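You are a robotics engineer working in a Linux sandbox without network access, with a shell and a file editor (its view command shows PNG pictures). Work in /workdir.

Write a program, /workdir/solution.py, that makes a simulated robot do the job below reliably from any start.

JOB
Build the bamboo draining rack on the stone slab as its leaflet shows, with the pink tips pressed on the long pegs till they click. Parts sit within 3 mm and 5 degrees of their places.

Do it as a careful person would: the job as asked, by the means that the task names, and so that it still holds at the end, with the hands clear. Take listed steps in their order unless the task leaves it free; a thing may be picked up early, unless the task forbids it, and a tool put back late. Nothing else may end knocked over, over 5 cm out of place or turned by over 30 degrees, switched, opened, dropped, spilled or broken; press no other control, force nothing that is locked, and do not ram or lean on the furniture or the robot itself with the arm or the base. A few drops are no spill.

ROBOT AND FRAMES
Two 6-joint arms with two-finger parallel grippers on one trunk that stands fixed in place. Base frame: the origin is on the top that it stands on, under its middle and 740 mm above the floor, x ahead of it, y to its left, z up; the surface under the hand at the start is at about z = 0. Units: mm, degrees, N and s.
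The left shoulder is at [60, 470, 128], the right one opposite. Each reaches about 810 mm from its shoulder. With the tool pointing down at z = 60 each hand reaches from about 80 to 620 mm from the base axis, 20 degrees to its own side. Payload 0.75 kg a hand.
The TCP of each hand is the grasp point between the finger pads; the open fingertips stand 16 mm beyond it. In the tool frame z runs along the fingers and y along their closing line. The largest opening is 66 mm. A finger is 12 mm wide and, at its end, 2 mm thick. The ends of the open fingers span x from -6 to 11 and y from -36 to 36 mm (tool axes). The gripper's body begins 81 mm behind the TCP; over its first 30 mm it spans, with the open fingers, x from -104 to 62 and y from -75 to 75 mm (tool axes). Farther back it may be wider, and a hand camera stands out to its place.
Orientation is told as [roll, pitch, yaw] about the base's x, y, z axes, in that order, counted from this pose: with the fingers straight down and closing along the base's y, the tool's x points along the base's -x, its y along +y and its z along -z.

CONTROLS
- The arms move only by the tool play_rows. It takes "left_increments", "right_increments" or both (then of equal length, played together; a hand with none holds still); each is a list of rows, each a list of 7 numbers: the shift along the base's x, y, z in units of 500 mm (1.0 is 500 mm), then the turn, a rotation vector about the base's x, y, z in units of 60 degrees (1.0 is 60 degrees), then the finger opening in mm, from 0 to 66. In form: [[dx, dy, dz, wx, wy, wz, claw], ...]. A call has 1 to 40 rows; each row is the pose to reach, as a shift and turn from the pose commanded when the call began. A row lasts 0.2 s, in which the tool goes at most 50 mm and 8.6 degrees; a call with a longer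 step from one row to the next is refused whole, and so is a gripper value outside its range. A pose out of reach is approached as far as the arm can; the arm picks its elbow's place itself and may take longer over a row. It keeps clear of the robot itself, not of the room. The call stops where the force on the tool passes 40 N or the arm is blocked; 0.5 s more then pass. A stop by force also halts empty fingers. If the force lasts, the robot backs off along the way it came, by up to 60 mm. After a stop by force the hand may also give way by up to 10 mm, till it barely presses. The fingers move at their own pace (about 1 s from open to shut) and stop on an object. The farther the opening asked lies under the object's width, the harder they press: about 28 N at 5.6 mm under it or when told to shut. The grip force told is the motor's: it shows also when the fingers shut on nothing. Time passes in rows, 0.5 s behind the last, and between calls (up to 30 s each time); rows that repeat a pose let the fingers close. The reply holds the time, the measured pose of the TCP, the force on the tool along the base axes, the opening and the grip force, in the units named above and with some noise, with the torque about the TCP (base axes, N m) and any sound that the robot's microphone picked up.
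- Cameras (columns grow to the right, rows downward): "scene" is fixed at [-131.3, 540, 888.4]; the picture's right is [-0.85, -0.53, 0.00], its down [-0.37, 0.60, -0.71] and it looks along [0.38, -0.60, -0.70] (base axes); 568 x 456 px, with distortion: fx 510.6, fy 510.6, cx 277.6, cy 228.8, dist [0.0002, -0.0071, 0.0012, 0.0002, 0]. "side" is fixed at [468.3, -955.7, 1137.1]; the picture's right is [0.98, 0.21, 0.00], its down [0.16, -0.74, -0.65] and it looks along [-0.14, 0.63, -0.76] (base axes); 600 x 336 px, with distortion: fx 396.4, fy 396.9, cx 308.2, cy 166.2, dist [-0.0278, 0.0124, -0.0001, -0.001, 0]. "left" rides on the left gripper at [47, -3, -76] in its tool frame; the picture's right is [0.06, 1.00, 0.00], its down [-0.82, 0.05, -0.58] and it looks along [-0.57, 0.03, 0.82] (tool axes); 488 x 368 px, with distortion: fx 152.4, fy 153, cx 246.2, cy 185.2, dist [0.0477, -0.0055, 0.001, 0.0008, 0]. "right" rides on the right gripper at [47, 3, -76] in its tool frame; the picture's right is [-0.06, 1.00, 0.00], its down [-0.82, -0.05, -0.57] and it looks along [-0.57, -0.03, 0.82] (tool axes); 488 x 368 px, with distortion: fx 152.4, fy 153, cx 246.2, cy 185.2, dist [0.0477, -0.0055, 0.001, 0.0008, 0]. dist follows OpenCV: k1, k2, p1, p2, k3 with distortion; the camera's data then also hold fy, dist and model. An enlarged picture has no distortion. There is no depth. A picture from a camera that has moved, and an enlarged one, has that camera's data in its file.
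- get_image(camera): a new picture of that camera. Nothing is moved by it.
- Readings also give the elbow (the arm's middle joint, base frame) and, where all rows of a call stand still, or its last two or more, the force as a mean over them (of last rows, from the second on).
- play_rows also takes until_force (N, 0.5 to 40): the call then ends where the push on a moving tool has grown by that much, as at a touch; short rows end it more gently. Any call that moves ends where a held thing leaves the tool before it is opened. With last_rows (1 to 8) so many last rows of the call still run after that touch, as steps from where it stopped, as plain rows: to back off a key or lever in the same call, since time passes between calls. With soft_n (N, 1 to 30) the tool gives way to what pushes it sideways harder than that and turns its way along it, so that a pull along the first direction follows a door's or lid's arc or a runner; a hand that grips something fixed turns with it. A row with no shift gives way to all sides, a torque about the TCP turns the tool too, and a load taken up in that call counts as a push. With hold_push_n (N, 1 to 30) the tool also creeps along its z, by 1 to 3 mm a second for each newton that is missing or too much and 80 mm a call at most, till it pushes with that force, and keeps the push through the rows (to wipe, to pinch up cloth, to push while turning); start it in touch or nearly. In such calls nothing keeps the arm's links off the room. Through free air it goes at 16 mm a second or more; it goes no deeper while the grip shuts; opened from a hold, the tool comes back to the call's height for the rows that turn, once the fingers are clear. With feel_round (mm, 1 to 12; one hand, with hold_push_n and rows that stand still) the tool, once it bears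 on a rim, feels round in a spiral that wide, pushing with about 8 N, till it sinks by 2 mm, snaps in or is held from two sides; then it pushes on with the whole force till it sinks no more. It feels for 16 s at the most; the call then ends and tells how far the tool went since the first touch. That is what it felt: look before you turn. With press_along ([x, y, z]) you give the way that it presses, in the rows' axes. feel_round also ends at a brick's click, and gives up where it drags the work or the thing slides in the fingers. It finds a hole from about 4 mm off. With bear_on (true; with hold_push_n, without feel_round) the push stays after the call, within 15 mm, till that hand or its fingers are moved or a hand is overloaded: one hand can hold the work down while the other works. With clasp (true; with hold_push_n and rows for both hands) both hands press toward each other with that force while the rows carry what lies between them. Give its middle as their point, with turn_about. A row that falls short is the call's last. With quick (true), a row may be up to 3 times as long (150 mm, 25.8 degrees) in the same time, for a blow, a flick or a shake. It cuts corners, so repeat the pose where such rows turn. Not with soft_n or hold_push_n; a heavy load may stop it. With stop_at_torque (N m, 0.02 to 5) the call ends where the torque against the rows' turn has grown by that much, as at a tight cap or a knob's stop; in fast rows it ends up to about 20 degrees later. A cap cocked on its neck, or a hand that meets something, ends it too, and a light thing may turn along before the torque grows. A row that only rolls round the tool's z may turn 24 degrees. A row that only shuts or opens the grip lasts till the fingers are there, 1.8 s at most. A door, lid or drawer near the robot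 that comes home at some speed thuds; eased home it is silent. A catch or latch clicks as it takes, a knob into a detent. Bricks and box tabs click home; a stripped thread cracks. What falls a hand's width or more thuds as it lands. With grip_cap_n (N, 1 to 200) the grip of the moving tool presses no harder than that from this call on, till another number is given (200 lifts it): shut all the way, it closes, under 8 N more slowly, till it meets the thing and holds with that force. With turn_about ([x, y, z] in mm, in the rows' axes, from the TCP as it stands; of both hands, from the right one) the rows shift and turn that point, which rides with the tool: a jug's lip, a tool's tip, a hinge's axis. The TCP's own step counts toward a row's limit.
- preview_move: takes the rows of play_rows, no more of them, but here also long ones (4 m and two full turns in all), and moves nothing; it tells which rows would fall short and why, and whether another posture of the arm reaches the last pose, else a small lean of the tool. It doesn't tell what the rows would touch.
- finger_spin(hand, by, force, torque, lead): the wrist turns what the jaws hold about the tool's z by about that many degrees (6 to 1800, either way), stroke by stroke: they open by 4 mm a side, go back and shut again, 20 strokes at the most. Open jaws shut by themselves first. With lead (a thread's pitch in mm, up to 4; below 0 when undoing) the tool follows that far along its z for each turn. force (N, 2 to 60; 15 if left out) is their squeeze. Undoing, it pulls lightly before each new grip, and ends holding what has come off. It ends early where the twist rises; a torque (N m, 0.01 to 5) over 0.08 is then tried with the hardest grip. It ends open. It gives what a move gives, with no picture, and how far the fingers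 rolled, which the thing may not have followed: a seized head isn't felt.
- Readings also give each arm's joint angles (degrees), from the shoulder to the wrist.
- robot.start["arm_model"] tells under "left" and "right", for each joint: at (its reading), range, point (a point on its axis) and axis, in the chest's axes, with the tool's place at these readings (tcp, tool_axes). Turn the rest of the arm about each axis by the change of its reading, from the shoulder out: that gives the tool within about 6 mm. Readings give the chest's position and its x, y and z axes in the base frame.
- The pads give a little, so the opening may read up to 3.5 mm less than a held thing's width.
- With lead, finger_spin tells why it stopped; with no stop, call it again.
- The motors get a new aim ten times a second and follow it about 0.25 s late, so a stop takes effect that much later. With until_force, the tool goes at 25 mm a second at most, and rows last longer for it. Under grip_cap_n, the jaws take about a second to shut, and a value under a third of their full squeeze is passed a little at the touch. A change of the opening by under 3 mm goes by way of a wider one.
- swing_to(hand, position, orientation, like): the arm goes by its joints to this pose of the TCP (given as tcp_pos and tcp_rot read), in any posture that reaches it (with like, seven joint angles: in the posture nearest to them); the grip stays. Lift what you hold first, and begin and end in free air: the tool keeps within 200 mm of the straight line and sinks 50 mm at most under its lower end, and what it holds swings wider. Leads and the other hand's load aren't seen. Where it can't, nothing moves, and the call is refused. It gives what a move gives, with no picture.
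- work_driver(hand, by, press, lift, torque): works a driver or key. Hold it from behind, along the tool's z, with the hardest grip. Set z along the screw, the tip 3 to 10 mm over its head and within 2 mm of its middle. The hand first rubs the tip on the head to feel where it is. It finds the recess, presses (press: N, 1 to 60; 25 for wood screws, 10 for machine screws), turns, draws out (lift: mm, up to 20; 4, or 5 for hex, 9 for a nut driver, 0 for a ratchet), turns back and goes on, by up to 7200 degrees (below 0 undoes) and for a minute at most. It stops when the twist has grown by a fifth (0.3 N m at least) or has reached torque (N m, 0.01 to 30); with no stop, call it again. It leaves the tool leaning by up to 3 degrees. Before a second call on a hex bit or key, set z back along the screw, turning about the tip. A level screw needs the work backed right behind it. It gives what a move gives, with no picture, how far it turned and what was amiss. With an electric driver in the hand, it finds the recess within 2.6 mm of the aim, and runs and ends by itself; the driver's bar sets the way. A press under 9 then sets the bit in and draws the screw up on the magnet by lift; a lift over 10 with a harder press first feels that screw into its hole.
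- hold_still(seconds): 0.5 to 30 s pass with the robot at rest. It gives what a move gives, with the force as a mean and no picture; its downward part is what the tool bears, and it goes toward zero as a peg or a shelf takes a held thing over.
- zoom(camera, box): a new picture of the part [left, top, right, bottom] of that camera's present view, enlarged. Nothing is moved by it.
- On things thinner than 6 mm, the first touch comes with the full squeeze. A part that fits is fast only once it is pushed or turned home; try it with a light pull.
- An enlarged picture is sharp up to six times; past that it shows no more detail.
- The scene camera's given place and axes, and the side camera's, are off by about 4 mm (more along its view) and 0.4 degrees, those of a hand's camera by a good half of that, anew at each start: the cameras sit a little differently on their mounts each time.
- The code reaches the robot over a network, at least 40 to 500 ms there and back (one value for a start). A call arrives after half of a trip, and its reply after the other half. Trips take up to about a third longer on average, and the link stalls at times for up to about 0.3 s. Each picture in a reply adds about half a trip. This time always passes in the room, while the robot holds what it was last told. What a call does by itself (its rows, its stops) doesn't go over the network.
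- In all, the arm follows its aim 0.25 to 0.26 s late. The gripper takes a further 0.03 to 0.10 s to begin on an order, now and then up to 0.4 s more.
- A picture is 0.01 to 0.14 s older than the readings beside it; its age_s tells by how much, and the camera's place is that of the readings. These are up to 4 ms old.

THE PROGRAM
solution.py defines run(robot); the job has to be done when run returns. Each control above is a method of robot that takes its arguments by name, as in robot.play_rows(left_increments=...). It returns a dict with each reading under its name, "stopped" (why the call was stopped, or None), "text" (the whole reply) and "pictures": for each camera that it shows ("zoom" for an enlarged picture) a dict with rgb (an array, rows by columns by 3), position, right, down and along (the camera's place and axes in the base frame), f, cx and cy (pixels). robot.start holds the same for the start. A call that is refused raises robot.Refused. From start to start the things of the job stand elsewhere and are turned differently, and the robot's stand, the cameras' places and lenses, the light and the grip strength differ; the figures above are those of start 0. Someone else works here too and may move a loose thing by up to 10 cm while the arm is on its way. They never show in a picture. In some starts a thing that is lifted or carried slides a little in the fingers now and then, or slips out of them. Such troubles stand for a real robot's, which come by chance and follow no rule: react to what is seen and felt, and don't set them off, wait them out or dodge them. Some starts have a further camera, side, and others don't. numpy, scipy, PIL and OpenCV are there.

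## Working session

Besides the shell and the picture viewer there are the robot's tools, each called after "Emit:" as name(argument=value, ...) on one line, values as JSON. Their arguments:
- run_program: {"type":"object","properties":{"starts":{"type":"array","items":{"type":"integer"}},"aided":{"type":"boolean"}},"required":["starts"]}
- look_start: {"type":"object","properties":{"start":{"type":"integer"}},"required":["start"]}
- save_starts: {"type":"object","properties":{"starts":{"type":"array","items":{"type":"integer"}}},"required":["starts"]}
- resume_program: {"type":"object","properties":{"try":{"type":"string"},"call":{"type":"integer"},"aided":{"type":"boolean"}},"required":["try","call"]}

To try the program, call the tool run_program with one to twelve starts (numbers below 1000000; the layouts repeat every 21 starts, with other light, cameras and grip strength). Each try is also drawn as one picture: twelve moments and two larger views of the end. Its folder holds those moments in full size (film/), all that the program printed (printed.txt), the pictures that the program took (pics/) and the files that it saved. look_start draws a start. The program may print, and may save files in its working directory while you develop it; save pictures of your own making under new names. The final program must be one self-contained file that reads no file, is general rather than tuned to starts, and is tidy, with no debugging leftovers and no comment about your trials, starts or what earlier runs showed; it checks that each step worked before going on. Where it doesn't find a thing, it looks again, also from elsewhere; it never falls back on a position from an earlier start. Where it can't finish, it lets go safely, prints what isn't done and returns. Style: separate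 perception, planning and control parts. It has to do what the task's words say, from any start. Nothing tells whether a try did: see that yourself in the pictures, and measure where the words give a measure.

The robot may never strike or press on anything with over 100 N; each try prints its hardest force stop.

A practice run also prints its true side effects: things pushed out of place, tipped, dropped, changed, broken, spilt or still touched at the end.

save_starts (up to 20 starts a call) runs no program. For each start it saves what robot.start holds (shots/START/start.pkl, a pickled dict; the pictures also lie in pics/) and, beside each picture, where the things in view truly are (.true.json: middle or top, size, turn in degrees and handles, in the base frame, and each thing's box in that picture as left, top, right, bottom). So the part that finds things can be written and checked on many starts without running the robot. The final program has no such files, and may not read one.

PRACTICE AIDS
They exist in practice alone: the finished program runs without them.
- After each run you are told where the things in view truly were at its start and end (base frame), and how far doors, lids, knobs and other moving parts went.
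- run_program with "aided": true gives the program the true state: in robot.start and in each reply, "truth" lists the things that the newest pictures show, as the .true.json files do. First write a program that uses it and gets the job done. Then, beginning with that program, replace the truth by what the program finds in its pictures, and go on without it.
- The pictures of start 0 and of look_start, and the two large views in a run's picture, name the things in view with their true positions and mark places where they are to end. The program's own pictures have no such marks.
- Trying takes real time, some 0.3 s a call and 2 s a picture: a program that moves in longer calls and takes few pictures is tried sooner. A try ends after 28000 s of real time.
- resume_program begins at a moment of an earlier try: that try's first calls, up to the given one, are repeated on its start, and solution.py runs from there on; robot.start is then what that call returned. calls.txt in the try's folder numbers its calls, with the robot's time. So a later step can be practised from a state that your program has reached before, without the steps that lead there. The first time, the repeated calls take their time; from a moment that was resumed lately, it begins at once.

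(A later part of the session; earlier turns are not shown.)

```bash
cd /workdir; cat /tmp/cv.py /tmp/cw.py dev/keep.py dev/sk.py; sed -n 1,75p src/20_edges.py
```

```text
exec(open('/workdir/dev/sk.py').read())
ims=[]
for k in sys.argv[1:]:
    b,_,_,views,_=load(f'/workdir/dev/sv/{k}.pkl'); h=carve(views,b.belief.things)
    im=np.ascontiguousarray(cv2.applyColorMap(np.clip(h,0,255).astype(np.uint8),cv2.COLORMAP_JET)[::-1,::-1,::-1][:290]); cv2.putText(im,k,(4,16),0,.6,(255,255,255)); ims.append(im)
sheet(ims,3)
exec(open('/workdir/dev/sk.py').read())
b,_,_,views,_=load(f'/workdir/dev/sv/{sys.argv[1]}.pkl'); ims=[]
for i in map(int,sys.argv[2:]):
    v=views[i]; depth,borne=v.silhouettes(b.belief.things); bare=cv2.medianBlur((v.materials[TABLE]>.5).astype(np.uint8),3); bare=cv2.erode(cv2.morphologyEx(borne|bare,cv2.MORPH_OPEN,disc(4)),disc(1))
    im=v.picture.rgb.copy(); im[bare>0,2]=255; cv2.putText(im,str(i),(4,16),0,.6,(255,255,0)); ims.append(cv2.resize(im,(390,294)))
sheet(ims,4)
# stores the replayed surveys of plain runs: dev/sv/START.pkl
exec(open('/workdir/dev/rp.py').read())
import sys,copy
class _P(pickle.Pickler):
    def persistent_id(s,o):
        if isinstance(o,Fake): return ('robot',0)
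        if isinstance(o,np.ndarray) and o.ndim==3 and o.size>3e5: return ('none',0)
        if isinstance(o,Shape): return ('shape',[k for k,v in SHAPES.items() if v is o][0])
        if isinstance(o,type) and globals().get(o.__name__) is o: return ('cls',o.__name__)
os.makedirs('/workdir/dev/sv',exist_ok=True)
for run in sys.argv[1:]:
    b=replay(run); vs=[]
    for v in b.views:
        p=copy.copy(v.picture); p.maps={}; p.rgb=cv2.imencode('.png',p.rgb)[1].tobytes(); p.smooth=p.tones=None; vs.append((v.eye,p,v.stance,v.table))
    del b.views
    for e in [a.eye for a in b.arms]+b.eyes: e.wide.maps={}
    for arm in b.arms: arm.reply={k:v for k,v in arm.reply.items() if k!='pictures'}
    with open(f'/workdir/dev/sv/{run.split("start")[-1]}.pkl','wb') as f: _P(f).dump((b,None,None,vs,None))
exec(open('/workdir/dev/lib.py').read())
class _U(pickle.Unpickler):
    def persistent_load(s,p): return {'none':lambda:None,'robot':lambda:None,'shape':lambda:SHAPES[p[1]],'cls':lambda:globals()[p[1]]}[p[0]]()
def load(f):
    b,t,was,vs,tr=_U(open(f,'rb')).load(); views=[]
    for eye,p,stance,table in vs:
        p.rgb=cv2.imdecode(np.frombuffer(p.rgb,np.uint8),1); p.smooth=cv2.GaussianBlur(p.rgb.astype(np.float32),(0,0),.7); p.tones=tone(p.smooth)
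        with eye.back_at(stance): views.append(View(eye,p,table))
    return b,t,was,views,tr
def cases(run,kind=None):
    import re
    out=[]
    for d in sorted(glob.glob(f'/workdir/runs/{run}_start*'),key=lambda d:int(d.split('start')[-1])):
        kinds=re.findall(r'^SEEK ([a-z ]+) \[',open(d+'/log.txt').read(),re.M)
        for k,f in zip(kinds,sorted(glob.glob(d+'/seek/*.pkl'),key=lambda f:int(f.split('/')[-1][:-4]))):
            if kind in (None,k): out.append((d.split('start')[-1]+'/'+f.split('/')[-1][:-4],k,f))
    return out
def draw(b,t,v,size=260,crop=True,label=''):
    im=v.picture.rgb; px=v.pixels(carry(t.pose(),box_points(t.shape.low,t.shape.high,1e3)))[0]
    c=(px.min(0)+px.max(0))/2; h=min(max(np.ptp(px,axis=0).max()*.6,25),250)
    if not crop: c,h=v.picture.size/2,v.picture.size[0]/2
    k=size/2/h; M=np.array([[k,0,size/2-k*c[0]],[0,k,size/2-k*c[1]]]); im=cv2.warpAffine(im,M,(size,size if crop else size*3//4+0),flags=cv2.INTER_CUBIC) if crop else cv2.resize(im,None,fx=k,fy=k,interpolation=cv2.INTER_AREA)
    if not crop: M=np.array([[k,0,0],[0,k,0]])
    snap=b.belief.snapshot()
    with v.eye.back_at(v.stance): e=b.belief.edges(v.picture,v.eye.node,[t])
    b.belief.restore(snap)
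    if len(e):
        off,st=e.search(4); met=np.any((st>0)&(np.abs(off)<.4+2.2*e.noise[:,None]),1)
        for p,ok in zip(e.pixels@M[:,:2].T+M[:,2],met): cv2.circle(im,tuple((p*16).astype(int)),14,(0,255,0) if ok else (255,0,0),-1,cv2.LINE_AA,4)
    cv2.putText(im,label,(2,12),0,.45,(255,255,0)); return im
def _old(b):
    if 'clutter' in b.scene.__dict__: b.scene.strangers=b.scene.__dict__.pop('clutter')
    for t in b.belief.things: t.awkward=getattr(t,'awkward',getattr(t,'fell',False))
_load1=load
def load(*a):
    r=_load1(*a); _old(r[0] if isinstance(r,tuple) else r); return r

# ======================================================================== perception: pictures

STEP_KINDS = unit(np.array([(1, 0, 0), (0.05, 0.97, 0.25), (0, 0.8, -0.6)], np.float32))
STEP_FLOORS = (0.016, 0.07, 0.045)


class Picture:
    """One picture with its lens and with the camera's pose as the robot tells it."""

    def __init__(self, data):
        self.rgb = np.ascontiguousarray(data["rgb"])
        self.size = np.array(self.rgb.shape[1::-1])
        self.focal = np.array([data["f"], data.get("fy", data["f"])])
        self.centre = np.array([data["cx"], data["cy"]])
        self.dist = np.array(data.get("dist", np.zeros(5)), float)
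        axes = np.array([data["right"], data["down"], data["along"]], float).T
        self.told = pose(data["position"], Rotation.from_matrix(axes).as_matrix())
        self.smooth = cv2.GaussianBlur(self.rgb.astype(np.float32), (0, 0), 0.7)
        self.tones = tone(self.smooth)
        self.hidden = np.zeros(self.rgb.shape[:2], np.uint8)
        self.maps = {}

    def project(self, points):
        """Pixels of points given in the camera's axes; those far outside the view stay outside."""
        ratio = points[..., :2] / np.maximum(points[..., 2:], 1e-3)
        x, y = ratio[..., 0], ratio[..., 1]
        k1, k2, p1, p2 = self.dist[:4]
        r2 = np.minimum(x * x + y * y, 5.0)
        gain, xy = 1 + k1 * r2 + k2 * r2 * r2, np.clip(x * y, -5, 5)
        bent = np.stack([x * gain + 2 * p1 * xy + p2 * (r2 + 2 * np.minimum(x * x, 5)),
                         y * gain + 2 * p2 * xy + p1 * (r2 + 2 * np.minimum(y * y, 5))], -1)
        return bent * self.focal + self.centre

    def rays(self, pixels):
        matrix = np.array([[self.focal[0], 0, self.centre[0]], [0, self.focal[1], self.centre[1]], [0, 0, 1]])
        ratio = cv2.undistortPoints(np.reshape(pixels, (-1, 1, 2)).astype(float), matrix, self.dist)[:, 0]
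        return unit(np.c_[ratio, np.ones(len(ratio))])

    def slopes(self, points):
        """Pixels, and how they move with the points (n by 2 by 3)."""
        pixels = self.project(points)
        return pixels, np.stack([(self.project(points + step) - pixels) / 0.01 for step in np.eye(3) * 0.01], -1)

    def shows(self, pixels, border=2):
        inside = np.all((pixels >= border) & (pixels <= self.size - 1 - border), -1)
        index = np.clip(np.rint(pixels), 0, self.size - 1).astype(int)
        return inside & (self.hidden[index[..., 1], index[..., 0]] == 0)

    def distances(self, hue, heading):
        """Pixels to the nearest step of one kind of tone that rises toward one of twelve headings."""
        if hue not in self.maps:
            level = self.tones @ STEP_KINDS[hue]
            rise = [cv2.Sobel(level, cv2.CV_32F, dx, 1 - dx) / 8 for dx in (1, 0)]
            size = np.hypot(*rise)
            ridge = size >= 0.75 * cv2.dilate(size, np.ones((3, 3), np.uint8))
            self.maps[hue] = np.where((size > STEP_FLOORS[hue]) & ridge, np.arctan2(rise[1], rise[0]), 99)
        if (hue, heading) not in self.maps:
            angle = self.maps[hue]
            step = (angle < 9) & (np.cos(angle - np.float32(heading * 30 * DEG)) > np.cos(27 * DEG))
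            self.maps[hue, heading] = cv2.distanceTransform((~step).astype(np.uint8), cv2.DIST_L2, 3)
        return self.maps[hue, heading]

    @staticmethod
    def sample(image, pixels):
        return cv2.remap(image, pixels.astype(np.float32), None, cv2.INTER_LINEAR, borderMode=cv2.BORDER_REPLICATE)


def trace(placed, eye, rays):
    """Casts rays into a list of (shape, pose): distance, index of the thing hit, material and expected tone."""
    depth = np.where(rays[:, 2] < -1e-6, -eye[2] / np.minimum(rays[:, 2], -1e-6), 1e5) + 5
    owner, material, upness = np.full(len(rays), -1), np.full(len(rays), TABLE), np.ones(len(rays))
    for index, (shape, frame) in enumerate(placed):
        origin, local = carry(inverse(frame), eye), rays @ frame[:3, :3] + 1e-12
        near = np.flatnonzero(shape.enter(shape.low, shape.high, origin, local)[0])
```

```bash
cd /workdir; cat src/80_job.py | head -300
```

```text
# ======================================================================== control: the job

SURVEY = {"right": ((5, 250, -5), (45, 250, -5), (85, 230, -5), (70, 430, 10), (52, 460, 12), (28, 460, 12), (5, 430, 5),
                    (10, 260, 0)),
          "left": ((20, 430, 10), (38, 460, 12), (60, 450, 10), (85, 300, 0), (55, 300, 0))}
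SURVEY_HEIGHT = 290.0
PECKS = ((0, 0), (2.5, 0), (-2.5, 0), (0, 2.5), (0, -2.5))
PATIENCE, RETRIES, LOOKS = 20, 4, 11


class Stuck(Exception):
    """The job can't be finished."""


def root_of(thing):
    return root_of(thing.parent) if isinstance(thing.parent, Thing) else thing


def corners_of(thing):
    return carry(thing.pose(), box_points(thing.shape.low, thing.shape.high, 1e3))


class Builder:
    """Does the leaflet's steps."""

    def __init__(self, robot):
        self.belief = Belief()
        self.arms = [Arm(robot, self.belief, side) for side in ("right", "left")]
        self.eyes = [Eye(robot, self.belief, name) for name in ("scene", "side") if name in robot.start["pictures"]]
        self.scene = Scene(self.belief, [arm.chain.shoulder for arm in self.arms])
        self.planner = Planner(self.arms, self.scene)
        self.busy, self.daring = self.arms[1], TIGHT

    # ---- moving

    def engage(self, arm):
        """Makes an arm the busy one, with the other out of its way."""
        if self.busy not in (None, arm):
            self.park(self.busy)
        self.busy = arm

    def travel(self, arm, goal):
        self.engage(arm)
        arm.follow(route(arm, self.planner.terrain(arm.held), moving_points(arm), attainable(arm.chain, goal)))

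    def visit(self, arm, tool):
        """Takes a hand's camera to a place from which to look, or as near to it as the arm gets."""
        arm.grip = arm.grip if arm.held else WIDE_OPEN
        try:
            self.travel(arm, tool)
        except Trouble as trouble:
            self.planner.shun(arm, tool, 10)
            self.recover(trouble)

    def park(self, arm):
        self.visit(arm, view_pose(arm, 15, 260, 0, 280))
        self.busy = None

    @staticmethod
    def align(arm, goal, keys, tolerance):
        """Glides to a tool pose till the given points, in tool axes, lie within the tolerance of their aims."""
        for attempt in range(4):
            arm.glide(goal)
            miss = np.linalg.norm((carry(arm.tool(), keys) - carry(goal, keys)) * (1, 1, 0.5), axis=1).max()
            if miss < tolerance + 0.3 * attempt:
                return
            arm.correct()
        if miss > 3.5:
            raise Trouble(f"the {arm.side} arm doesn't get to its aim")

    # ---- looking round

    def tour(self, swing=0):
        """Takes both hand cameras round over the table, calibrating them on the way; returns their views."""
        views = []
        for arm in self.arms:
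            for bearing, radius, tilt in SURVEY[arm.side]:
                self.visit(arm, view_pose(arm, bearing + swing, radius, tilt, SURVEY_HEIGHT))
                if radius > 450:
                    arm.glide(arm.tool())
                if radius <= 300 and not arm.held:
                    arm.eye.calibrate()
                views.append(self.scene.view(arm.eye))
                self.scene.discover(LARGE, views[-1:])
        return views

    def inspect(self, frame):
        """An enlarged view of a spot from close by."""
        arm, tool = self.planner.vantage(frame[:3, 3], 200)
        if self.busy is not arm or np.linalg.norm(arm.tool()[:3, 3] - tool[:3, 3]) > 60:
            self.visit(arm, tool)
        return [self.scene.close_view(self.scene.view(arm.eye), frame[:3, 3] + 50 * UP, 45)]

    def survey(self):
        """Finds the parts and what else stands on the table; looks again from elsewhere while any are missing."""
        views = self.tour()
        self.scene.review(views)
        views += [self.scene.view(eye, eye.wide) for eye in self.eyes]
        for swing in (-9, 9, None):
            self.scene.strangers = carve(views, self.belief.things)
            self.scene.discover(SMALL, views, self.inspect)
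            if swing is None or not self.scene.missing(COUNTS):
                break
            views = self.tour(swing) + views[:13]
            self.scene.discover(LARGE, views)
        self.scene.strangers = carve(views, self.belief.things)

    def confirm(self, arm, thing):
        """Whether a thing is seen where it is believed to be, or at another of the places that it may have kept."""
        before = self.belief.snapshot()
        for haunt in [None] + thing.haunts:
            if haunt:
                self.scene.lay(thing, haunt.base, haunt.frame, 2, 1)
            if thing.parent is not None and thing.kind.endswith("peg"):
                self.belief.loosen(thing, spread(0.1, (4, 4, 0)), thing.pose() @ pose(10 * UP))
            if self.scene.check(arm.eye, thing, corners_of(thing)).get(thing, 0) > 0.55:
                return True
            self.belief.restore(before)
        return False

    def seek(self, thing):
        """Looks for a thing that isn't where it was: nearby from several places, then all over the table."""
        spot, views, search = thing.middle() * (1, 1, 0), [], Search(self.scene, thing)
        region = WORKTOP & (np.linalg.norm(GRID - spot[:2], axis=-1) < 200)
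        for attempt in range(LOOKS):
            if attempt == LOOKS // 2:
                views, search, region = self.tour(), Search(self.scene, thing), WORKTOP
            else:
                arm, tool = self.planner.vantage(spot, 220 + 25 * (attempt % 3), [view.camera()[:3, 3] for view in views[-4:]])
                self.visit(arm, tool)
                views.append(self.scene.view(arm.eye))
                if attempt < 3 and self.confirm(arm, thing):
                    return
            if not thing.awkward and self.scene.locate(thing, find(thing.kind, views, region),
                                                    self.inspect if thing.kind in SMALL else lambda frame: views):
                return
            frames = search.frames(views, region) if thing.kind in HOLDS else []
            if frames and attempt != LOOKS // 2:
                views.append(self.scene.close_view(views[-1], frames[0][:3, 3], min(thing.shape.size.max() / 2 + 12, 70)))
            if frames:
                spot = frames[0][:3, 3] * (1, 1, 0)
            if attempt > 1 and any(self.scene.adopt(thing, lookalikes(thing.kind, frame), views, True) for frame in frames[:2]):
                thing.awkward = True
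                return
        raise Stuck(f"a {thing.kind} can't be found")

    def examine(self, peg):
        """Looks closely which end of a fallen long peg is the thin one."""
        arm, tool = self.planner.vantage(peg.middle(), 200)
        self.visit(arm, tool)
        view = self.scene.close_view(self.scene.view(arm.eye), peg.middle(), 70)
        lead = spigot_lead(view, peg.pose())
        peg.doubtful = abs(lead) < 5 and not peg.doubtful
        if lead < 0:
            self.scene.suppose(peg, peg.pose() @ pose(UP * LONG_PEG, turn((np.pi, 0, 0))))
        arm.eye.observe(view.picture, [peg])

    @staticmethod
    def miss(thing):
        thing.astray = True
        return Trouble(f"the {thing.kind} isn't where it was")

    # ---- taking a part

    def pick(self, arm, thing, grasp):
        root, width, above = root_of(thing), girth(thing.shape, grasp), overhang(thing.shape, thing.pose(), grasp)
        span = width + 2 * abs(carry(inverse(grasp), thing.shape.middle)[1])
        self.planner.shun(arm, thing.pose() @ grasp, 3)
        arm.grip = opening_for(self.planner.terrain(thing), thing.pose() @ grasp, span)
        self.travel(arm, raised(thing.pose() @ grasp, above + HOVER))
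        self.belief.loosen(root, *sliding(root, 1.2, 0.5))
        wide = self.scene.check(arm.eye, root)
        close = self.scene.look(arm.eye, around(pose(thing.top()), 45))
        if close.get(thing, 0) < FAINT or wide.get(thing, 1) < FAINT / 2:
            raise self.miss(thing if wide.get(root, 0) > 0.5 else root)
        if arm.grip - span < 14:
            self.align(arm, raised(thing.pose() @ grasp, above + 4), FINGERTIP[None], 1.0)
        self.align(arm, thing.pose() @ grasp, FINGERTIP[None], 1.3)
        stood, opening = thing.pose(), arm.grip
        arm.set_grip(0)
        if not -4 < arm.width() - width < 2:
            arm.set_grip(opening)
            raise self.miss(root)
        self.take(arm, thing, stood)
        if root is not thing:
            arm.draw_out(PULL)
            self.belief.loosen(root, *sliding(root, 2.5, 1))

    def take(self, arm, thing, stood):
        """Hands a part over to the arm in the filter; the pads have centred it and squared it up."""
        thing.haunts = [Seat(thing.kind, thing.parent, thing.value, 0 if thing.parent is None else PULL - 6)]
        held = squared(thing.shape, inverse(arm.tool()) @ stood, np.array([0, 1, 0]))
        held[1, 3] -= carry(held, thing.shape.middle)[1]
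        self.belief.put(thing, arm.hand, held, spread((1.0, 0.35, 1.0), (0.5, 1.2, 0.5)), arm.tool())
        arm.held, arm.setbacks = thing, 0

    # ---- setting a part down

    def sight_held(self, arm, points, slides):
        """Looks at the held part, which may have slid along the pads; returns its support and that of all in view.

        Of the slides to allow for, a longer one is taken only if it fits the pictures clearly better.
        """
        def fit(slide, things):
            wobble = 0.1 + 0.1 * slide
            self.belief.loosen(thing, spread((slide, 0.1, slide), (wobble, 1.3 * slide, wobble)), arm.tool())
            supports = [eye.observe(picture, things) for picture in pictures]
            return np.mean([support[thing] for support in supports if thing in support] or [0]), supports[0]

        thing, eye = arm.held, arm.eye
        pictures = [eye.shot(), eye.shot(eye.box_round(points, 3))]
        mark, support = fit(slides[0], self.belief.things)
        for longer in slides[1:]:
            before = self.belief.snapshot()
            if mark <= 0.75 and (better := fit(longer, [thing])[0]) > mark + 0.18:
                mark = better
            else:
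                self.belief.restore(before)
        return mark, support

    def approach(self, arm, seat):
        """Looks at the held part and at its seat from above everything, then takes it down to just over the seat."""
        thing, grasped = arm.held, arm.held.value
        self.travel(arm, self.planner.showing(arm, seat.way(thing)(seat.depth + 18)))
        points = carry(thing.pose(), outline_points(thing.shape))
        seen = carry(inverse(arm.eye.node.pose()), points)
        far_end = pose(points[np.argmin(seen[:, 1] / np.linalg.norm(seen, axis=1))])
        mark, support = self.sight_held(arm, around(far_end, 35), (2, 6, 15, 22))
        if mark < FAINT:
            raise Trouble(f"the {thing.kind} can't be made out in the hand")
        if np.linalg.norm(to_twist(inverse(grasped) @ thing.value) / spread(8, 5)) > 1:
            raise Trouble(f"the {thing.kind} has slid in the fingers")
        if seat.base:
            self.check_base(root_of(seat.base), support, 1)
        self.travel(arm, seat.way(thing)(seat.depth + 18))

    def check_base(self, root, support, unseen):
        if np.median([support[member] for member in self.scene.family(root) if member in support] or [unseen]) < FAINT:
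            raise self.miss(root)

    def release(self, arm, parent, sigma):
        thing = arm.held
        arm.relax()
        where, grasp, arm.held = thing.pose(), inverse(thing.value), None
        self.belief.put(thing, parent, where if parent is None else inverse(parent.pose()) @ where, sigma)
        arm.set_grip(opening_for(self.planner.terrain(thing), arm.tool(), girth(thing.shape, grasp)))
        arm.follow(rise(arm, arm.tool(), arm.tool()[2, 3] + overhang(thing.shape, where, grasp) + HOVER))

    def set_down(self, arm, seat):
        thing = arm.held
        self.lower(arm, seat.way(thing), 18, -1, 2)
        self.release(arm, None, spread(1, 1))
        rest = flat(0, 0, 0, yaw_of(thing.pose() @ inverse(seat.pose()))) @ seat.pose()
        self.scene.lay(thing, None, flat(*(thing.middle() - carry(rest, thing.shape.middle))[:2]) @ rest, 2.5, 1)
        self.scene.look(arm.eye)

    def lay_aside(self, arm):
        """Leaves the held part at a free place on the table, to be sought there afresh."""
        thing, seat = arm.held, self.planner.clearing(arm)
        if seat is None:
            raise Trouble(f"there is no room for the {thing.kind} on the table")
        self.planner.shun(arm, seat.way(thing)(0), 10)
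        self.travel(arm, seat.way(thing)(36))
        self.set_down(arm, seat)
        thing.astray = thing.awkward = True
        thing.haunts = []

    @staticmethod
    def lower(arm, way, start, end, push):
        """Goes down through the given heights with the friction shaken out, and bears on the part at the end."""
        heights = np.r_[np.linspace(start, end, int((start - end) / 2) + 4), [end] * 5]
        pushes = np.clip(np.arange(len(heights)) - len(heights) + 7, 0, 4) / 4 * push
        bearing = arm.bearing(arm.held.pose()[:3, 3], -UP)
        joints = np.array([arm.joints_for(way(height)) for height in heights]) + pushes[:, None] * bearing
        arm.play(joints + shaking(np.r_[np.full(len(heights) - 3, 1.8), 1.2, 0.7, 0]))

    @staticmethod
    def feel_round(arm, way, height, radius):
        """Circles outward under a light push, so that the part finds its opening."""
        shares = np.r_[np.linspace(0.25, 1, 26), 0.7, 0.4, 0, 0]
        circle = [pose((share * radius * np.cos(i * 0.6), share * radius * np.sin(i * 0.6), 0)) @ way(height)
                  for i, share in enumerate(shares)]
        bearing = arm.bearing(arm.held.pose()[:3, 3], -2 * UP)
        arm.play(np.array([arm.joints_for(tool) for tool in circle]) + bearing + shaking(1.8 * np.ceil(shares)))

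    def line_up(self, arm, seat):
        """Looks closely at the held part and its seat together, and brings the one just over the other."""
        thing, root, way = arm.held, root_of(seat.base), seat.way(arm.held)
        mouth = around(raised(seat.pose(), seat.depth), 45)
        self.belief.loosen(root, *sliding(root, 0.8, 0.25))
        if seat.base is not root:
            self.belief.loosen(seat.base, spread((0.2, 0.2, 0.1), (0.6, 0.6, 0)))
        self.check_base(root, self.sight_held(arm, mouth, (0.5, 5))[1], 0)
        arm.glide(way(seat.depth + 4))
        self.scene.look(arm.eye, mouth)
        self.align(arm, way(seat.depth + 2.5), carry(thing.value, seat.keys), 1.2)

    def insert(self, arm, seat):
        """Feels the held part home, trying round about if it stays on the rim; False if it doesn't get there."""
```

```bash
cd /workdir; cat src/80_job.py | tail -n +301
```

```text
        def left():
            return seat.miss(arm.held)[1]

        entry, arm.clicked = seat.depth - 4, False
        for aside in PECKS:
            way = seat.way(arm.held, aside)
            self.lower(arm, way, seat.depth + (5 if any(aside) else 2.5), entry, 0)
            if left() > entry + 2:
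                self.feel_round(arm, way, entry, 3.0)
            if left() <= entry + 2 or arm.clicked:
                break
        else:
            return False
        self.lower(arm, way, entry, 0, 3)
        if seat.kind == "tip":
            return self.press(arm, way)
        if left() > 1.5:
            self.feel_round(arm, way, 0, 2.0)
        return left() < max(3, seat.depth / 6)

    @staticmethod
    def press(arm, way):
        """Pushes harder and harder along the peg till the tip clicks."""
        bearing = arm.bearing(arm.held.pose()[:3, 3], -UP)
        for force in (6, 9, 12, 16, 20):
            if not arm.clicked:
                arm.play(arm.joints_for(way(0)) + force * bearing + shaking([1.2, 1.2, 0.8, 0.5, 0]))
        return arm.clicked

    def check_seated(self, arm, thing, seat):
        """Looks whether a part that was let go has settled in its seat."""
        above = seat.miss(thing)[1]
        if above > 2.5:
            self.belief.put(thing, seat.base, raised(seat.frame, above / 2), spread((1.2, 1.2, above / 2), (1.2, 1.2, 0)))
        support = self.scene.look(arm.eye, around(pose(thing.top()), 60))
        beside, above = seat.miss(thing)
        if arm.clicked:
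            return
        if support.get(thing, 1) < FAINT / 2:
            thing.haunts = [seat]
            raise self.miss(thing)
        if beside > (3.5 if seat.keys.any() else 6) or above > (3 if seat.keys.any() else 4):
            raise Trouble(f"the {thing.kind} doesn't sit right")

    def put_down(self, arm, seat):
        """Brings the held part to a seat or to a place on the table and leaves it there."""
        thing = arm.held
        self.approach(arm, seat)
        if seat.base is None:
            return self.set_down(arm, seat)
        thing.haunts = thing.haunts[:1] + [seat]
        self.line_up(arm, seat)
        if not self.insert(arm, seat):
            arm.draw_out(max(seat.depth - seat.miss(thing)[1], 0) + 4)
            raise Trouble(f"the {thing.kind} doesn't go in")
        self.release(arm, seat.base, spread(1.2, (0.4, 1.2, 0.8) if seat.keys.any() else (1.2, 1.2, 0)))
        self.check_seated(arm, thing, seat)

    def fix(self, thing, seat, spin):
        """Notes a part as sitting in a seat."""
        lean = 0.8 if thing.kind.endswith("peg") else 0.05
        self.belief.put(thing, seat.base, seat.spun(spin).frame, spread((0.3, 0.3, 0.1), (lean, lean, 0.1)))
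        thing.built, seat.part = root_of(thing).kind == "slab", thing

    def place(self, move):
        seat = move.seat.spun(move.spin)
        self.planner.shun(move.arm, seat.pose() @ inverse(move.thing.value), 1.5)
        self.put_down(move.arm, seat)
        if seat.base:
            self.fix(move.thing, move.seat, move.spin)

    # ---- the steps

    def recover(self, trouble):
        """Takes the strain out of the busy arm and notes a part that has left its fingers."""
        print(f"setback: {trouble}")
        arm = self.busy
        if arm is None:
            return
        arm.setbacks += 1
        if arm.lost_hold():
            thing, where, arm.held = arm.held, arm.held.pose(), None
            thing.astray = thing.awkward = True
            self.scene.lay(thing, None, flat(*carry(where, thing.shape.middle)[:2], 0, yaw_of(where)), 1, 1)
        elif arm.reply["stopped"]:
            self.planner.shun(arm, arm.tool_at(arm.aim), 20)
        with suppress(Trouble):
            arm.anchor(arm.linkage.q)

    def find_strays(self, seats):
        """Seeks the things that aren't where they were; a part that turns up in an empty seat counts as built."""
        for thing in [thing for thing in self.belief.things if thing.astray]:
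            self.seek(thing)
            thing.astray, thing.haunts = False, []
            for seat in seats:
                spin = yaw_of(inverse(seat.pose()) @ thing.pose())
                spin = np.pi * round(spin / np.pi) if seat.keys.any() else spin
                if thing.kind == seat.kind != "tip" and thing.parent is seat.base and max(seat.spun(spin).miss(thing)) < 2.5:
                    self.fix(thing, seat, spin)

    def transfer(self, things, seats):
        """Takes one of the things to one of the seats, or to a place on the way; False if no arm can."""
        for _ in range(12):
            move = self.planner.next_move(things, seats)
            if move.cost >= self.daring:
                break
            arm, thing = move.arm, move.thing
            self.engage(arm)
            grasp = move.grasp if arm.held else self.planner.pick_grasp(move)
            ends = [move.seat.spun(move.spin).pose() @ move.grasp] + ([] if arm.held else [thing.pose() @ grasp])
            barred = [tool for tool in ends if not arm.reaches(tool)]
            if not barred:
                if not arm.held:
                    self.pick(arm, thing, grasp)
                self.place(move)
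                return True
            self.planner.shun(arm, barred[0], FAR)
        return False

    def make_room(self, spot):
        """Moves the peg that stands nearest to a spot to a farther hole of its holder."""
        def distance(item):
            return np.linalg.norm(item.pose()[:2, 3] - spot[:2])

        for holder in self.scene.of_kind("holder"):
            pegs = [peg for peg in self.scene.family(holder)[1:] if distance(peg) < 130]
            if pegs:
                peg = min(pegs, key=distance)
                holes = [hole for hole in empty_holes(peg.kind, holder, self.scene) if distance(hole) > distance(peg) + 50]
                if holes:
                    self.transfer([peg], holes)

    def advance(self, kind, seats):
        """Seats one more part of a kind, or brings one within reach; tight moves are dared only if nothing else helps."""
        if any(arm.held and arm.setbacks >= RETRIES for arm in self.arms):
            return self.put_back()
        things = [arm.held for arm in self.arms if arm.held] or self.scene.loose(kind)
        if not things:
            raise Stuck(f"a {kind} is missing")
        for thing in things:
            if kind == "long peg" and thing.awkward and thing.parent is None:
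                self.examine(thing)
        if things[0].kind == kind and self.transfer(things, self.planner.uncovered(seats) or seats):
            self.daring = TIGHT
            return
        self.daring = min(self.daring + 4, RISKY)
        self.put_back()
        if things[0].awkward:
            self.make_room(things[0].middle())
        for thing in things:
            thing.awkward = True
        raise Trouble(f"no arm can bring a {kind} to its place")

    def put_back(self):
        """Returns what the hands hold to where it was taken from; after many setbacks any free place will do."""
        for arm in self.arms:
            if arm.held and arm.setbacks < RETRIES:
                self.put_down(arm, arm.held.haunts[0])
            elif arm.held:
                self.lay_aside(arm)

    def step(self, kind):
        """Fills the seats of one kind, for as long as the setbacks are few."""
        seats = seats_for(kind, self.scene)
        for _ in range(2 * len(seats) + PATIENCE):
            empty = [seat for seat in seats if seat.part is None]
            if not empty:
                return
            try:
                if any(thing.astray for thing in self.belief.things):
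                    self.find_strays(empty)
                else:
                    self.advance(kind, empty)
            except Trouble as trouble:
                self.recover(trouble)
        raise Stuck(f"too many setbacks with a {kind}")

    def build(self):
        if self.scene.missing(["slab"]):
            raise Stuck("the slab can't be found")
        for kind in STEPS:
            self.step(kind)

    def finish(self):
        """Leaves nothing in the hands and takes them clear of the rack."""
        for task in [self.put_back] * (RETRIES + 2) + [lambda: self.busy and self.park(self.busy)]:
            try:
                task()
            except Trouble as trouble:
                self.recover(trouble)

    def undone(self):
        """The number of parts of each kind that aren't in their places."""
        left = {kind: count - sum(thing.built for thing in self.scene.of_kind(kind)) for kind, count in STEPS.items()}
        return {kind: count for kind, count in left.items() if count}


def run(robot):
    builder = Builder(robot)
    try:
        builder.survey()
        builder.build()
    except (Trouble, Stuck) as reason:
        builder.recover(f"{reason}; giving up")
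    builder.finish()
    undone = builder.undone()
    print("not in place: " + ", ".join(f"{count} x {kind}" for kind, count in undone.items()) if undone else "the rack is built")
```

```bash
cd /workdir; cat src/60_room.py src/65_grasps.py
```

```text
# ======================================================================== planning: room to move

def finger_points():
    """One finger in slices, in tool axes, with y counted from its pad."""
    levels, slices = (-81, -57, -42, FINGERTIP_Z), []
    bounds = ((-27.5, -27.5, -22, -1), (7, 7, 5.8, 0), (24, 24, 24.5, 9), (42, 32.5, 31.5, 2))
    for z in (FINGERTIP_Z, 8, 0, -10, -20, -31, -42, -57, -70):
        x0, y0, x1, y1 = (np.interp(z, levels, bound) for bound in bounds)
        slices.append(box_points((x0, y0, z), (x1, y1, z), 8))
    return np.vstack(slices)


HIGHEST = 330.0
FINGER_POINTS = finger_points()
BODY_POINTS = np.vstack([box_points((-23, -76, -98), (23, 76, -74), 12), box_points((23, -11, -93), (63, 11, -71), 11),
                         carry(pose((-82.5, 0, -102), turn((0, 24 * DEG, 0))), box_points((-23, -22, -24), (23, 22, 0), 12)),
                         box_points((-60, -22, -134), (-36, 22, -110), 12), box_points((-36, -24, -134), (-24, 24, -80), 14),
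                         box_points((-42, -42, -230), (42, 42, -134), 28)])


def gripper_points(opening):
    finger = FINGER_POINTS + (0, opening / 2, 0)
    return np.vstack([finger, finger * (1, -1, 1), BODY_POINTS])


def raised(frame, height):
    return pose(UP * height) @ frame


# The radius, by height, that the robot keeps clear of the open gripper round an arm's base.
BASE_HEIGHTS, BASE_RADII = (55, 76, 89, 92, 165, 200), (90, 132, 132, 60, 60, 0)
OPEN_GRIPPER = gripper_points(WIDE_OPEN)


def intrusion(chain, tool, leeway=0):
    """How far the gripper, up to the leeway higher or lower, reaches into the space round the arm's base."""
    points = carry(tool, OPEN_GRIPPER)
    heights = np.clip(np.mean(BASE_HEIGHTS[1:3]), points[:, 2] - leeway, points[:, 2] + leeway)
    return np.max(np.interp(heights, BASE_HEIGHTS, BASE_RADII) - np.linalg.norm(points[:, :2] - chain.shoulder[:2], axis=1))


def attainable(chain, tool, lift=0):
    """A pose raised by the lift, and moved level till it is neither too near the arm's base nor too far from it."""
    tool, outward = raised(tool, lift), unit((tool[:3, 3] - chain.shoulder) * (1, 1, 0))
    for _ in range(2):
        tool = pose(outward * max(intrusion(chain, tool, np.clip(lift, 0, 20)) + 8, 0)) @ tool
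    return chain.within_reach(tool)


class Terrain:
    """The height of everything on the table, on a grid, grown sideways by several margins."""

    MARGINS, WEIGHTS = (3, 6, 9, 15, 24), np.array([20, 5, 2, 0.7, 0.3])

    def __init__(self, solids, clutter):
        height = np.maximum(height_map(solids), clutter)
        self.grown = np.array([cv2.dilate(height, disc(margin / CELL)) for margin in self.MARGINS])

    def depths(self, points):
        """For each margin, how far the lowest of the points lies under the terrain."""
        rows, columns = cells_of(points)
        return np.max(self.grown[:, rows, columns] - points[:, 2], 1)

    def crowding(self, points):
        """Nought where the points have room, more as they come near things or into them."""
        return float(self.WEIGHTS @ np.clip(self.depths(points) / 12, 0, 3))

    def lift(self, points):
        """How far the points have to rise to pass well over everything."""
        return float(self.depths(points)[-1]) + 16


def route(arm, terrain, points, goal):
    """True tool poses to a goal: straight up, across above everything, straight down."""
    start = arm.tool()
    first, last = arm.joints_for(start), arm.joints_for(goal)
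    sweep = np.linalg.norm(carry(goal, points) - carry(start, points), axis=1).max()
    count = int(max(sweep / 36, np.abs(last - first).max() / (7 * DEG))) + 1
    tools = [start] + [arm.tool_at(first + (last - first) * i / count) for i in range(1, count)] + [goal]
    for _ in range(2):
        level = min(max(tool[2, 3] + terrain.lift(carry(tool, points)) for tool in tools), HIGHEST)
        tools = [attainable(arm.chain, tool, max(level - tool[2, 3], 0)) for tool in tools]
    return rise(arm, start, tools[0][2, 3]) + tools + rise(arm, goal, tools[-1][2, 3])[::-1] + [goal]


def rise(arm, tool, level):
    """Poses from just above the tool's up to a level, in steps that start gently."""
    height = level - tool[2, 3]
    steps = [step for step in (6, 16, 32, 52, 74, 98, 125, 160, 200, 240, 280) if step < height] + [height] * int(height > 3)
    return [attainable(arm.chain, tool, step) for step in steps]

# ======================================================================== planning: grasps

# How an upright part is held: fingertip height over its foot, offsets along it, tilts about the closing line (degrees),
# and how many turns leave it looking the same; then the places along its length at which a fallen one is held.
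Hold = namedtuple("Hold", "height offsets tilts symmetry stations")
HOLDS = {"rail": Hold(5, (18,), (0, 15, -15), 1, (18, -22, 55, -68, 120, -112, 145, -150)),
         "bar": Hold(5, (0, 16, -16, 32, -32), (0, 15, 30, -15), 2, (0, 28, -28, 67, -67)),
         "plate": Hold(3.5, (0,), (0, 15, 30, -15), 2, (0, 25, -25, 55, -55)),
         "long peg": Hold(92, (0,), (0, 12, 24, 34), 24, (65, 95, 40, 109, 10)),
         "short peg": Hold(54, (0,), (0, 12, 24, 34), 24, (45, 68, 25, 7)),
         "tip": Hold(4, (0,), (0, 9, 18, 27, 36, -12, -22, -32, -40), 24, (8,)),
         "cup": Hold(78, (0,), (0, 12, 24, 34), 24, (60, 85, 30))}
FINGERTIP = np.array([FINGERTIP_X, 0, FINGERTIP_Z])
ASIDES = (10, -10, 19, -19)
NUDGES = [flat(0, 0, height, spin * DEG) for height in (0, 4) for spin in (0, -5, 5)]
EASY, TIGHT, RISKY, FAR = 9.0, 25.0, 45.0, 1e3
HOVER, PULL = 25.0, 26.0

# A way to move a part: the arm, the tool's pose in the part's frame, the seat and the part's spin in it.
Move = namedtuple("Move", "cost arm thing grasp seat spin")


def leaning(tilt):
    """The tool's rotation when tilted from straight down about its closing line, by degrees."""
    return turn((0, -tilt * DEG, 0)) @ TOOL_DOWN


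@cache
def upright_styles(kind):
    """Tool poses in the frame of a part that stands on its foot, each with a dislike."""
    hold = HOLDS[kind]
    return [(pose((offset, 0, hold.height), leaning(tilt)) @ pose(-FINGERTIP), abs(offset) / 25 + (tilt / 26) ** 2 + 0.6 * (tilt < 0))
            for offset in hold.offsets for tilt in hold.tilts]


@cache
def fallen_styles(kind):
    """Tool poses from all sides in the frame of a part, where it clears the gripper's body, each with a dislike."""
    shape, styles = SHAPES[kind], []
    rolls = (0, 90, 270) if kind in ("rail", "bar") else (0,)
    for (rank, station), tilt, roll in itertools.product(enumerate(HOLDS[kind].stations), range(-170, 181, 10), rolls):
        centre = (0, 0, station) if shape.round else (station, 0, shape.middle[2])
        grasp = pose(centre, turn((roll * DEG, 0, 0)) @ leaning(tilt)) @ pose(UP * shape.size.min() / 4 - FINGERTIP)
        if np.all(np.any(np.abs(carry(grasp, BODY_POINTS) - shape.middle) > shape.size / 2 + 5, 1)):
            styles.append((grasp, 2 + 1.5 * rank + (tilt / 60) ** 2 + 2 * (tilt < 0)))
    return styles


def tipped(shape):
    """The pose in which a round part lies on the table, and any other stands on its end."""
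    return pose(UP * shape.size[0] / 2, turn((0, 90 * DEG, 0))) @ pose(-shape.middle)


def girth(shape, grasp):
    """A part's width between the pads."""
    return shape.size[np.argmax(np.abs(grasp[:3, 1]))]


def overhang(shape, frame, grasp):
    """How far a part at a pose rises above the fingertips that hold it."""
    return carry(frame, outline_points(shape))[:, 2].max() - carry(frame @ grasp, FINGERTIP)[2]


def opening_for(terrain, tool, width):
    """The widest of a few openings round a width for which the fingers have room."""
    openings = np.minimum(width + np.array([20, 15, 10]), WIDE_OPEN)
    room = [np.count_nonzero(terrain.depths(carry(tool, gripper_points(opening)))[:2] < 1) for opening in openings]
    return float(openings[np.argmax(room)])


def view_pose(arm, bearing, radius, tilt, height):
    """A tool pose by its bearing toward the middle of the table (degrees), its radius from the shoulder and its tilt."""
    swung = flat(*arm.chain.shoulder[:2], height, -np.sign(arm.chain.shoulder[1]) * bearing * DEG)
    return swung @ pose((radius, 0, 0), leaning(tilt))


@cache
def outline_points(shape):
    """Points round a part, in its own frame."""
    return box_points(shape.low, shape.high, 12)


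def moving_points(arm):
    """Points round the gripper and what it holds, in tool axes, with room for that to slide down a little."""
    if arm.held is None:
        return gripper_points(arm.grip)
    load = carry(arm.held.value, outline_points(arm.held.shape))
    return np.vstack([gripper_points(arm.width()), load, load - 12 * UP @ arm.tool()[:3, :3]])


def awkwardness(chain, tool):
    """Nought for an easy posture, FAR for one that the arm can't hold steadily."""
    if tool[2, 2] > -0.4 or abs(tool[2, 1]) > 0.6:
        return FAR
    stretch, wrist = chain.stretch(tool), tool[:3, 3] - chain.hand * tool[:3, 2] - chain.shoulder
    if stretch > 0.965 or np.hypot(*wrist[:2]) < 120:
        return FAR
    q = chain.joints(tool)
    if chain.margin(q) < 4 * DEG or q[4] < 18 * DEG or abs(q[3]) > 100 * DEG:
        return FAR
    near = intrusion(chain, raised(tool, PULL / 2), PULL / 2) if stretch < 0.7 else -np.inf
    return ((max(0, stretch - 0.88) / 0.045) ** 2 + max(0, 1 - chain.margin(q) / (20 * DEG)) + 0.4 * abs(q[3]) + 0.1 * abs(q[5])
            + 20 * tool[2, 1] ** 2 + (max(0, near + 6) / 6) ** 2 + FAR * (near > 8))


class Grasps:
    """The ways in which an arm may hold a part: tool poses in its frame, by style and by spin about its axis."""

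    def __init__(self, arm, thing):
        self.arm, self.thing, count = arm, thing, max(HOLDS[thing.kind].symmetry, 2)
        self.spins = np.arange(count) * 2 * np.pi / count
        styles = upright_styles(thing.kind) * thing.upright() + fallen_styles(thing.kind) * (thing.awkward or not thing.upright())
        if arm.held is thing:
            styles = [(inverse(thing.value), 0)]
        self.dislikes = np.array([dislike for _, dislike in styles])
        self.poses = [[flat(0, 0, 0, spin) @ grasp for spin in self.spins] for grasp, _ in styles]

    def least(self, costs):
        return np.min(costs + self.dislikes[:, None])

    def join(self, first, last, goal):
        """The cheapest move from the cost tables of its two ends."""
        total = first[:, :, None] + last[:, None, :] + self.dislikes[:, None, None]
        if HOLDS[self.thing.kind].symmetry == 1:
            total = total + FAR * (1 - np.eye(len(self.spins)))
        style, start, end = np.unravel_index(np.argmin(total), total.shape)
        return Move(total[style, start, end], self.arm, self.thing, self.poses[style][start], goal, self.spins[end] - self.spins[start])


class Planner:
    """Chooses arms, grasps and resting places."""

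    def __init__(self, arms, scene):
        self.arms, self.scene, self.shunned = arms, scene, []
        self.fixtures = [column(0, 0, 54, 0, 70), column(0, 0, 24, 0, 300)]
        for arm in arms:
            x, y, _ = arm.chain.shoulder
            self.fixtures += [column(x, y, 108, 0, 14), column(x, y, 68, 0, 85), column(x, y, 54, 0, 165)]

    def terrain(self, without=None):
        things = [thing for thing in self.scene.belief.things if thing is not without]
        solids = self.fixtures + [solid for thing in things for solid in solids_of(thing)]
        return Terrain(solids, self.scene.clutter())

    def uncovered(self, seats):
        """The seats over which no fallen part lies."""
        fallen = [thing for thing in self.scene.belief.things if thing.awkward and thing.parent is None]
        terrain = Terrain([solid for thing in fallen for solid in solids_of(thing)], 0)
        return [seat for seat in seats if terrain.depths(carry(seat.pose(), outline_points(SHAPES[seat.kind])))[0] <= 0]

    def shun(self, arm, tool, penalty):
        """Makes a tool pose that didn't work out, and those like it, dearer."""
        self.shunned.append((arm, tool, penalty))

    def penalty(self, arm, tool):
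        return sum(penalty for other, failed, penalty in self.shunned
                   if other is arm and np.linalg.norm((tool - failed)[:3, 3]) < 12 and np.abs(tool - failed)[:3, :3].max() < 0.23)

    def cost(self, arm, terrain, thing, frame, grasp, aside=0):
        """The cost of a grasp of a part at a pose, with the jaws' middle that far aside of the part's."""
        tool = frame @ grasp @ pose((0, aside, 0))
        cost = awkwardness(arm.chain, tool) + abs(aside) / 8
        if cost >= FAR:
            return FAR
        gripper = gripper_points(min(girth(thing.shape, grasp) + 2 * abs(aside) + 10, WIDE_OPEN))
        points = carry(tool, gripper)
        if np.linalg.norm(frame[:2, 3] - arm.chain.shoulder[:2]) < 165:
            points = np.vstack([points, carry(attainable(arm.chain, tool, 2 * PULL), gripper)])
        lift = terrain.lift(np.vstack([points, carry(frame, outline_points(thing.shape))]))
        short = max(arm.chain.stretch(raised(tool, max(lift, overhang(thing.shape, frame, grasp) + HOVER))) - 0.96, 0)
        return cost + terrain.crowding(points) + (short / 0.015) ** 2 + self.penalty(arm, tool)

    def entry(self, arm, terrain, thing, grasp):
        """The cost of taking a grasp, and the tool's pose for it: a loose tip slides to the middle as the jaws shut."""
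        best = (self.cost(arm, terrain, thing, thing.pose(), grasp), grasp)
        if thing.kind == "tip" and best[0] > 2:
            nudges = NUDGES if thing.awkward and best[0] < FAR else NUDGES[:1]
            for nudge, aside in itertools.product(nudges, ASIDES):
                cost = self.cost(arm, terrain, thing, thing.pose(), nudge @ grasp, aside)
                best = min(best, (cost, nudge @ grasp @ flat(0, aside)), key=lambda option: option[0])
        return best

    def costs(self, grasps, terrain, frame):
        """The cost of each grasp of a part at a pose."""
        return np.array([[self.cost(grasps.arm, terrain, grasps.thing, frame, grasp) for grasp in row] for row in grasps.poses])

    def first_costs(self, grasps, terrain):
        """The cost of taking each grasp where the part is now; in the hand, only the present one is to be had."""
        if grasps.arm.held is grasps.thing:
            return np.where(grasps.spins == 0, 0, FAR)[None]
        return np.array([[self.entry(grasps.arm, terrain, grasps.thing, grasp)[0] for grasp in row] for row in grasps.poses])

    def pick_grasp(self, move):
        """The tool's pose in the part's frame before the jaws shut."""
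        return self.entry(move.arm, self.terrain(move.thing), move.thing, move.grasp)[1]

    def able(self, thing):
        """The arms that may move a part."""
        return [arm for arm in self.arms if arm.held is thing] or self.arms

    def moves(self, things, seats):
        """For each seat, the best move there of each of the things by each arm, cheapest first."""
        found = [[] for _ in seats]
        starts = [self.terrain(thing) for thing in things]
        around = starts[0] if len(things) == 1 else self.terrain()
        for arm in self.able(things[0]):
            ends = [self.costs(Grasps(arm, things[0]), around, seat.pose()) for seat in seats]
            for thing, terrain in zip(things, starts):
                grasps = Grasps(arm, thing)
                first = self.first_costs(grasps, terrain)
                for options, seat, last in zip(found, seats, ends):
                    options.append(grasps.join(first, last, seat))
        return [sorted(options, key=lambda move: move.cost) for options in found]

    def rests(self, terrain, shape, rest, arms, spins):
        """Free poses on the table for a part that rests in a given way, those first that the arms reach best."""
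        spots = np.mgrid[90:560:20, -440:441:20].reshape(2, -1).T
        distances = np.linalg.norm(spots[:, None] - [arm.chain.shoulder[:2] for arm in arms], axis=2)
        for x, y in spots[np.argsort(np.abs(distances - 380).max(1))][:400]:
            for yaw in range(0, 360 // min(spins, 12), 30):
                frame = flat(x, y, 0, yaw * DEG) @ rest
                depths = terrain.depths(carry(frame, outline_points(shape)))
                if depths[-2] < 1:
                    yield frame, 1.5 * (depths[-1] > 1)

    def clearing(self, arm):
        """A free place on the table to which an arm can take the part that it holds without tilting it, if there is one."""
        thing, terrain, level = arm.held, self.terrain(arm.held), pose(rotation=arm.held.pose()[:3, :3])
        rest = raised(level, -carry(level, outline_points(thing.shape))[:, 2].min())
        places = [(cramped + self.cost(arm, terrain, thing, frame, inverse(thing.value)), Seat(thing.kind, None, frame, 0))
                  for frame, cramped in itertools.islice(self.rests(terrain, thing.shape, rest, [arm], 1), 120)]
        return min(places, key=lambda place: place[0], default=(FAR, None))[1]

    def detour(self, thing, seat, rest):
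        """The best move to a free place on the table, to rest there in a given way, at the cost of going on to the seat as well."""
        terrain, resting = self.terrain(thing), Thing(thing.kind, rest)
        givers = [(grasps, self.first_costs(grasps, terrain)) for grasps in (Grasps(arm, thing) for arm in self.able(thing))]
        takers = [(grasps, self.costs(grasps, terrain, seat.pose())) for grasps in (Grasps(arm, resting) for arm in self.arms)]
        pairs = [(giver.least(first) + taker.least(last), giver, first, taker, last) for giver, first in givers for taker, last in takers]
        best, spins = Move(FAR, *[None] * 5), HOLDS[thing.kind].symmetry if resting.upright() else 1
        for least, giver, first, taker, last in sorted(pairs, key=lambda pair: pair[0]):
            if least + EASY > min(best.cost, RISKY + EASY):
                break
            for frame, cramped in itertools.islice(self.rests(terrain, thing.shape, rest, (giver.arm, taker.arm), spins), 30):
                move = giver.join(first, self.costs(giver, terrain, frame), Seat(thing.kind, None, frame, 0))
                if move.cost < best.cost:
                    onward = taker.join(self.costs(taker, terrain, frame), last, seat)
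                    best = min(best, move._replace(cost=move.cost + onward.cost + cramped), key=lambda option: option.cost)
        return best

    def next_move(self, things, seats):
        """The move to make next; a part that fell goes first, unless it is hemmed in."""
        groups = [[thing] for thing in things if thing.awkward] + [[thing for thing in things if not thing.awkward]]
        return min((self.best_move(group, seats) for group in groups if group), key=lambda move: move.cost - 20 * move.thing.awkward)

    def best_move(self, things, seats):
        """A move to the seat that has the fewest easy ones, or by way of the table if it has none."""
        options, awkward = self.moves(things, seats), things[0].awkward
        easy = [0 if awkward else sum(move.cost < EASY for move in moves) for moves in options]
        index = min(range(len(seats)), key=lambda i: (easy[i] == 0, easy[i], -options[i][0].cost * (1 if easy[i] else -1)))
        move = options[index][0]._replace(cost=options[index][0].cost + 25 * things[0].doubtful)
        if move.cost < EASY:
            return move
        rests = [np.eye(4)] * (not move.thing.kind.endswith("peg")) + [tipped(move.thing.shape)] * awkward
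        detours = [self.detour(thing, seats[index], rest) for thing in things for rest in rests]
        return min([move] + detours, key=lambda option: option.cost + 5 * (option is not move))

    def vantage(self, spot, height, used=()):
        """An arm and a tool pose from which its camera sees a spot well, if possible not from a place used before."""
        best = (np.inf, None, None)
        for arm in [arm for arm in self.arms if arm.held] or self.arms:
            bearing, points, terrain = np.arctan2(*(spot - arm.chain.shoulder)[1::-1]), moving_points(arm), self.terrain(arm.held)
            for swing, tilt, ahead in itertools.product((0, 45, -45, 90, -90, 140, -140), (0, 14, 28), (0, 70, 150)):
                tool = flat(*spot[:2], height, bearing + swing * DEG) @ pose((-ahead, 0, 0), leaning(tilt))
                camera = tool @ arm.eye.node.value
                seen = carry(inverse(camera), spot)
                sight = spot + (0, 0, 25) + np.linspace(0.1, 0.9, 17)[:, None] * (camera[:3, 3] - spot)
                cost = (0.3 * awkwardness(arm.chain, tool) + max(terrain.lift(carry(tool, points)), 0) / 10 + ahead / 150
                        + 6 * abs(seen[1] / seen[2] + 0.4) + 3 * (terrain.depths(sight)[0] > 0) + abs(swing) / 200
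                        + sum(3 * (np.linalg.norm(camera[:3, 3] - other) < 90) for other in used) + self.penalty(arm, tool))
                best = min(best, (cost, arm, tool), key=lambda option: option[0])
        return best[1:]

    def showing(self, arm, tool):
        """A pose above everything near the given one, where the held part is seen against something unlike it."""
        thing, terrain, points = arm.held, self.terrain(arm.held), moving_points(arm)
        others = [(other.shape, other.pose()) for other in self.scene.belief.things if other is not thing]
        corners = carry(thing.value, box_points(thing.shape.low - 3, thing.shape.high + 3, 1e3))
        options = []
        for shift in itertools.product((0, 35, -35, 70, -70), repeat=2):
            spot = flat(*shift) @ tool
            spot = attainable(arm.chain, spot, max(terrain.lift(carry(spot, points)), 0))
            camera = (spot @ arm.eye.node.value)[:3, 3]
            behind = trace(others, camera, unit(carry(spot, corners) - camera))[2]
            options.append((np.sum(behind == thing.shape.material) + np.linalg.norm((spot - tool)[:3, 3]) / 70
                            + min(awkwardness(arm.chain, spot), 6) / 3, spot))
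        return min(options, key=lambda option: option[0])[1]
```

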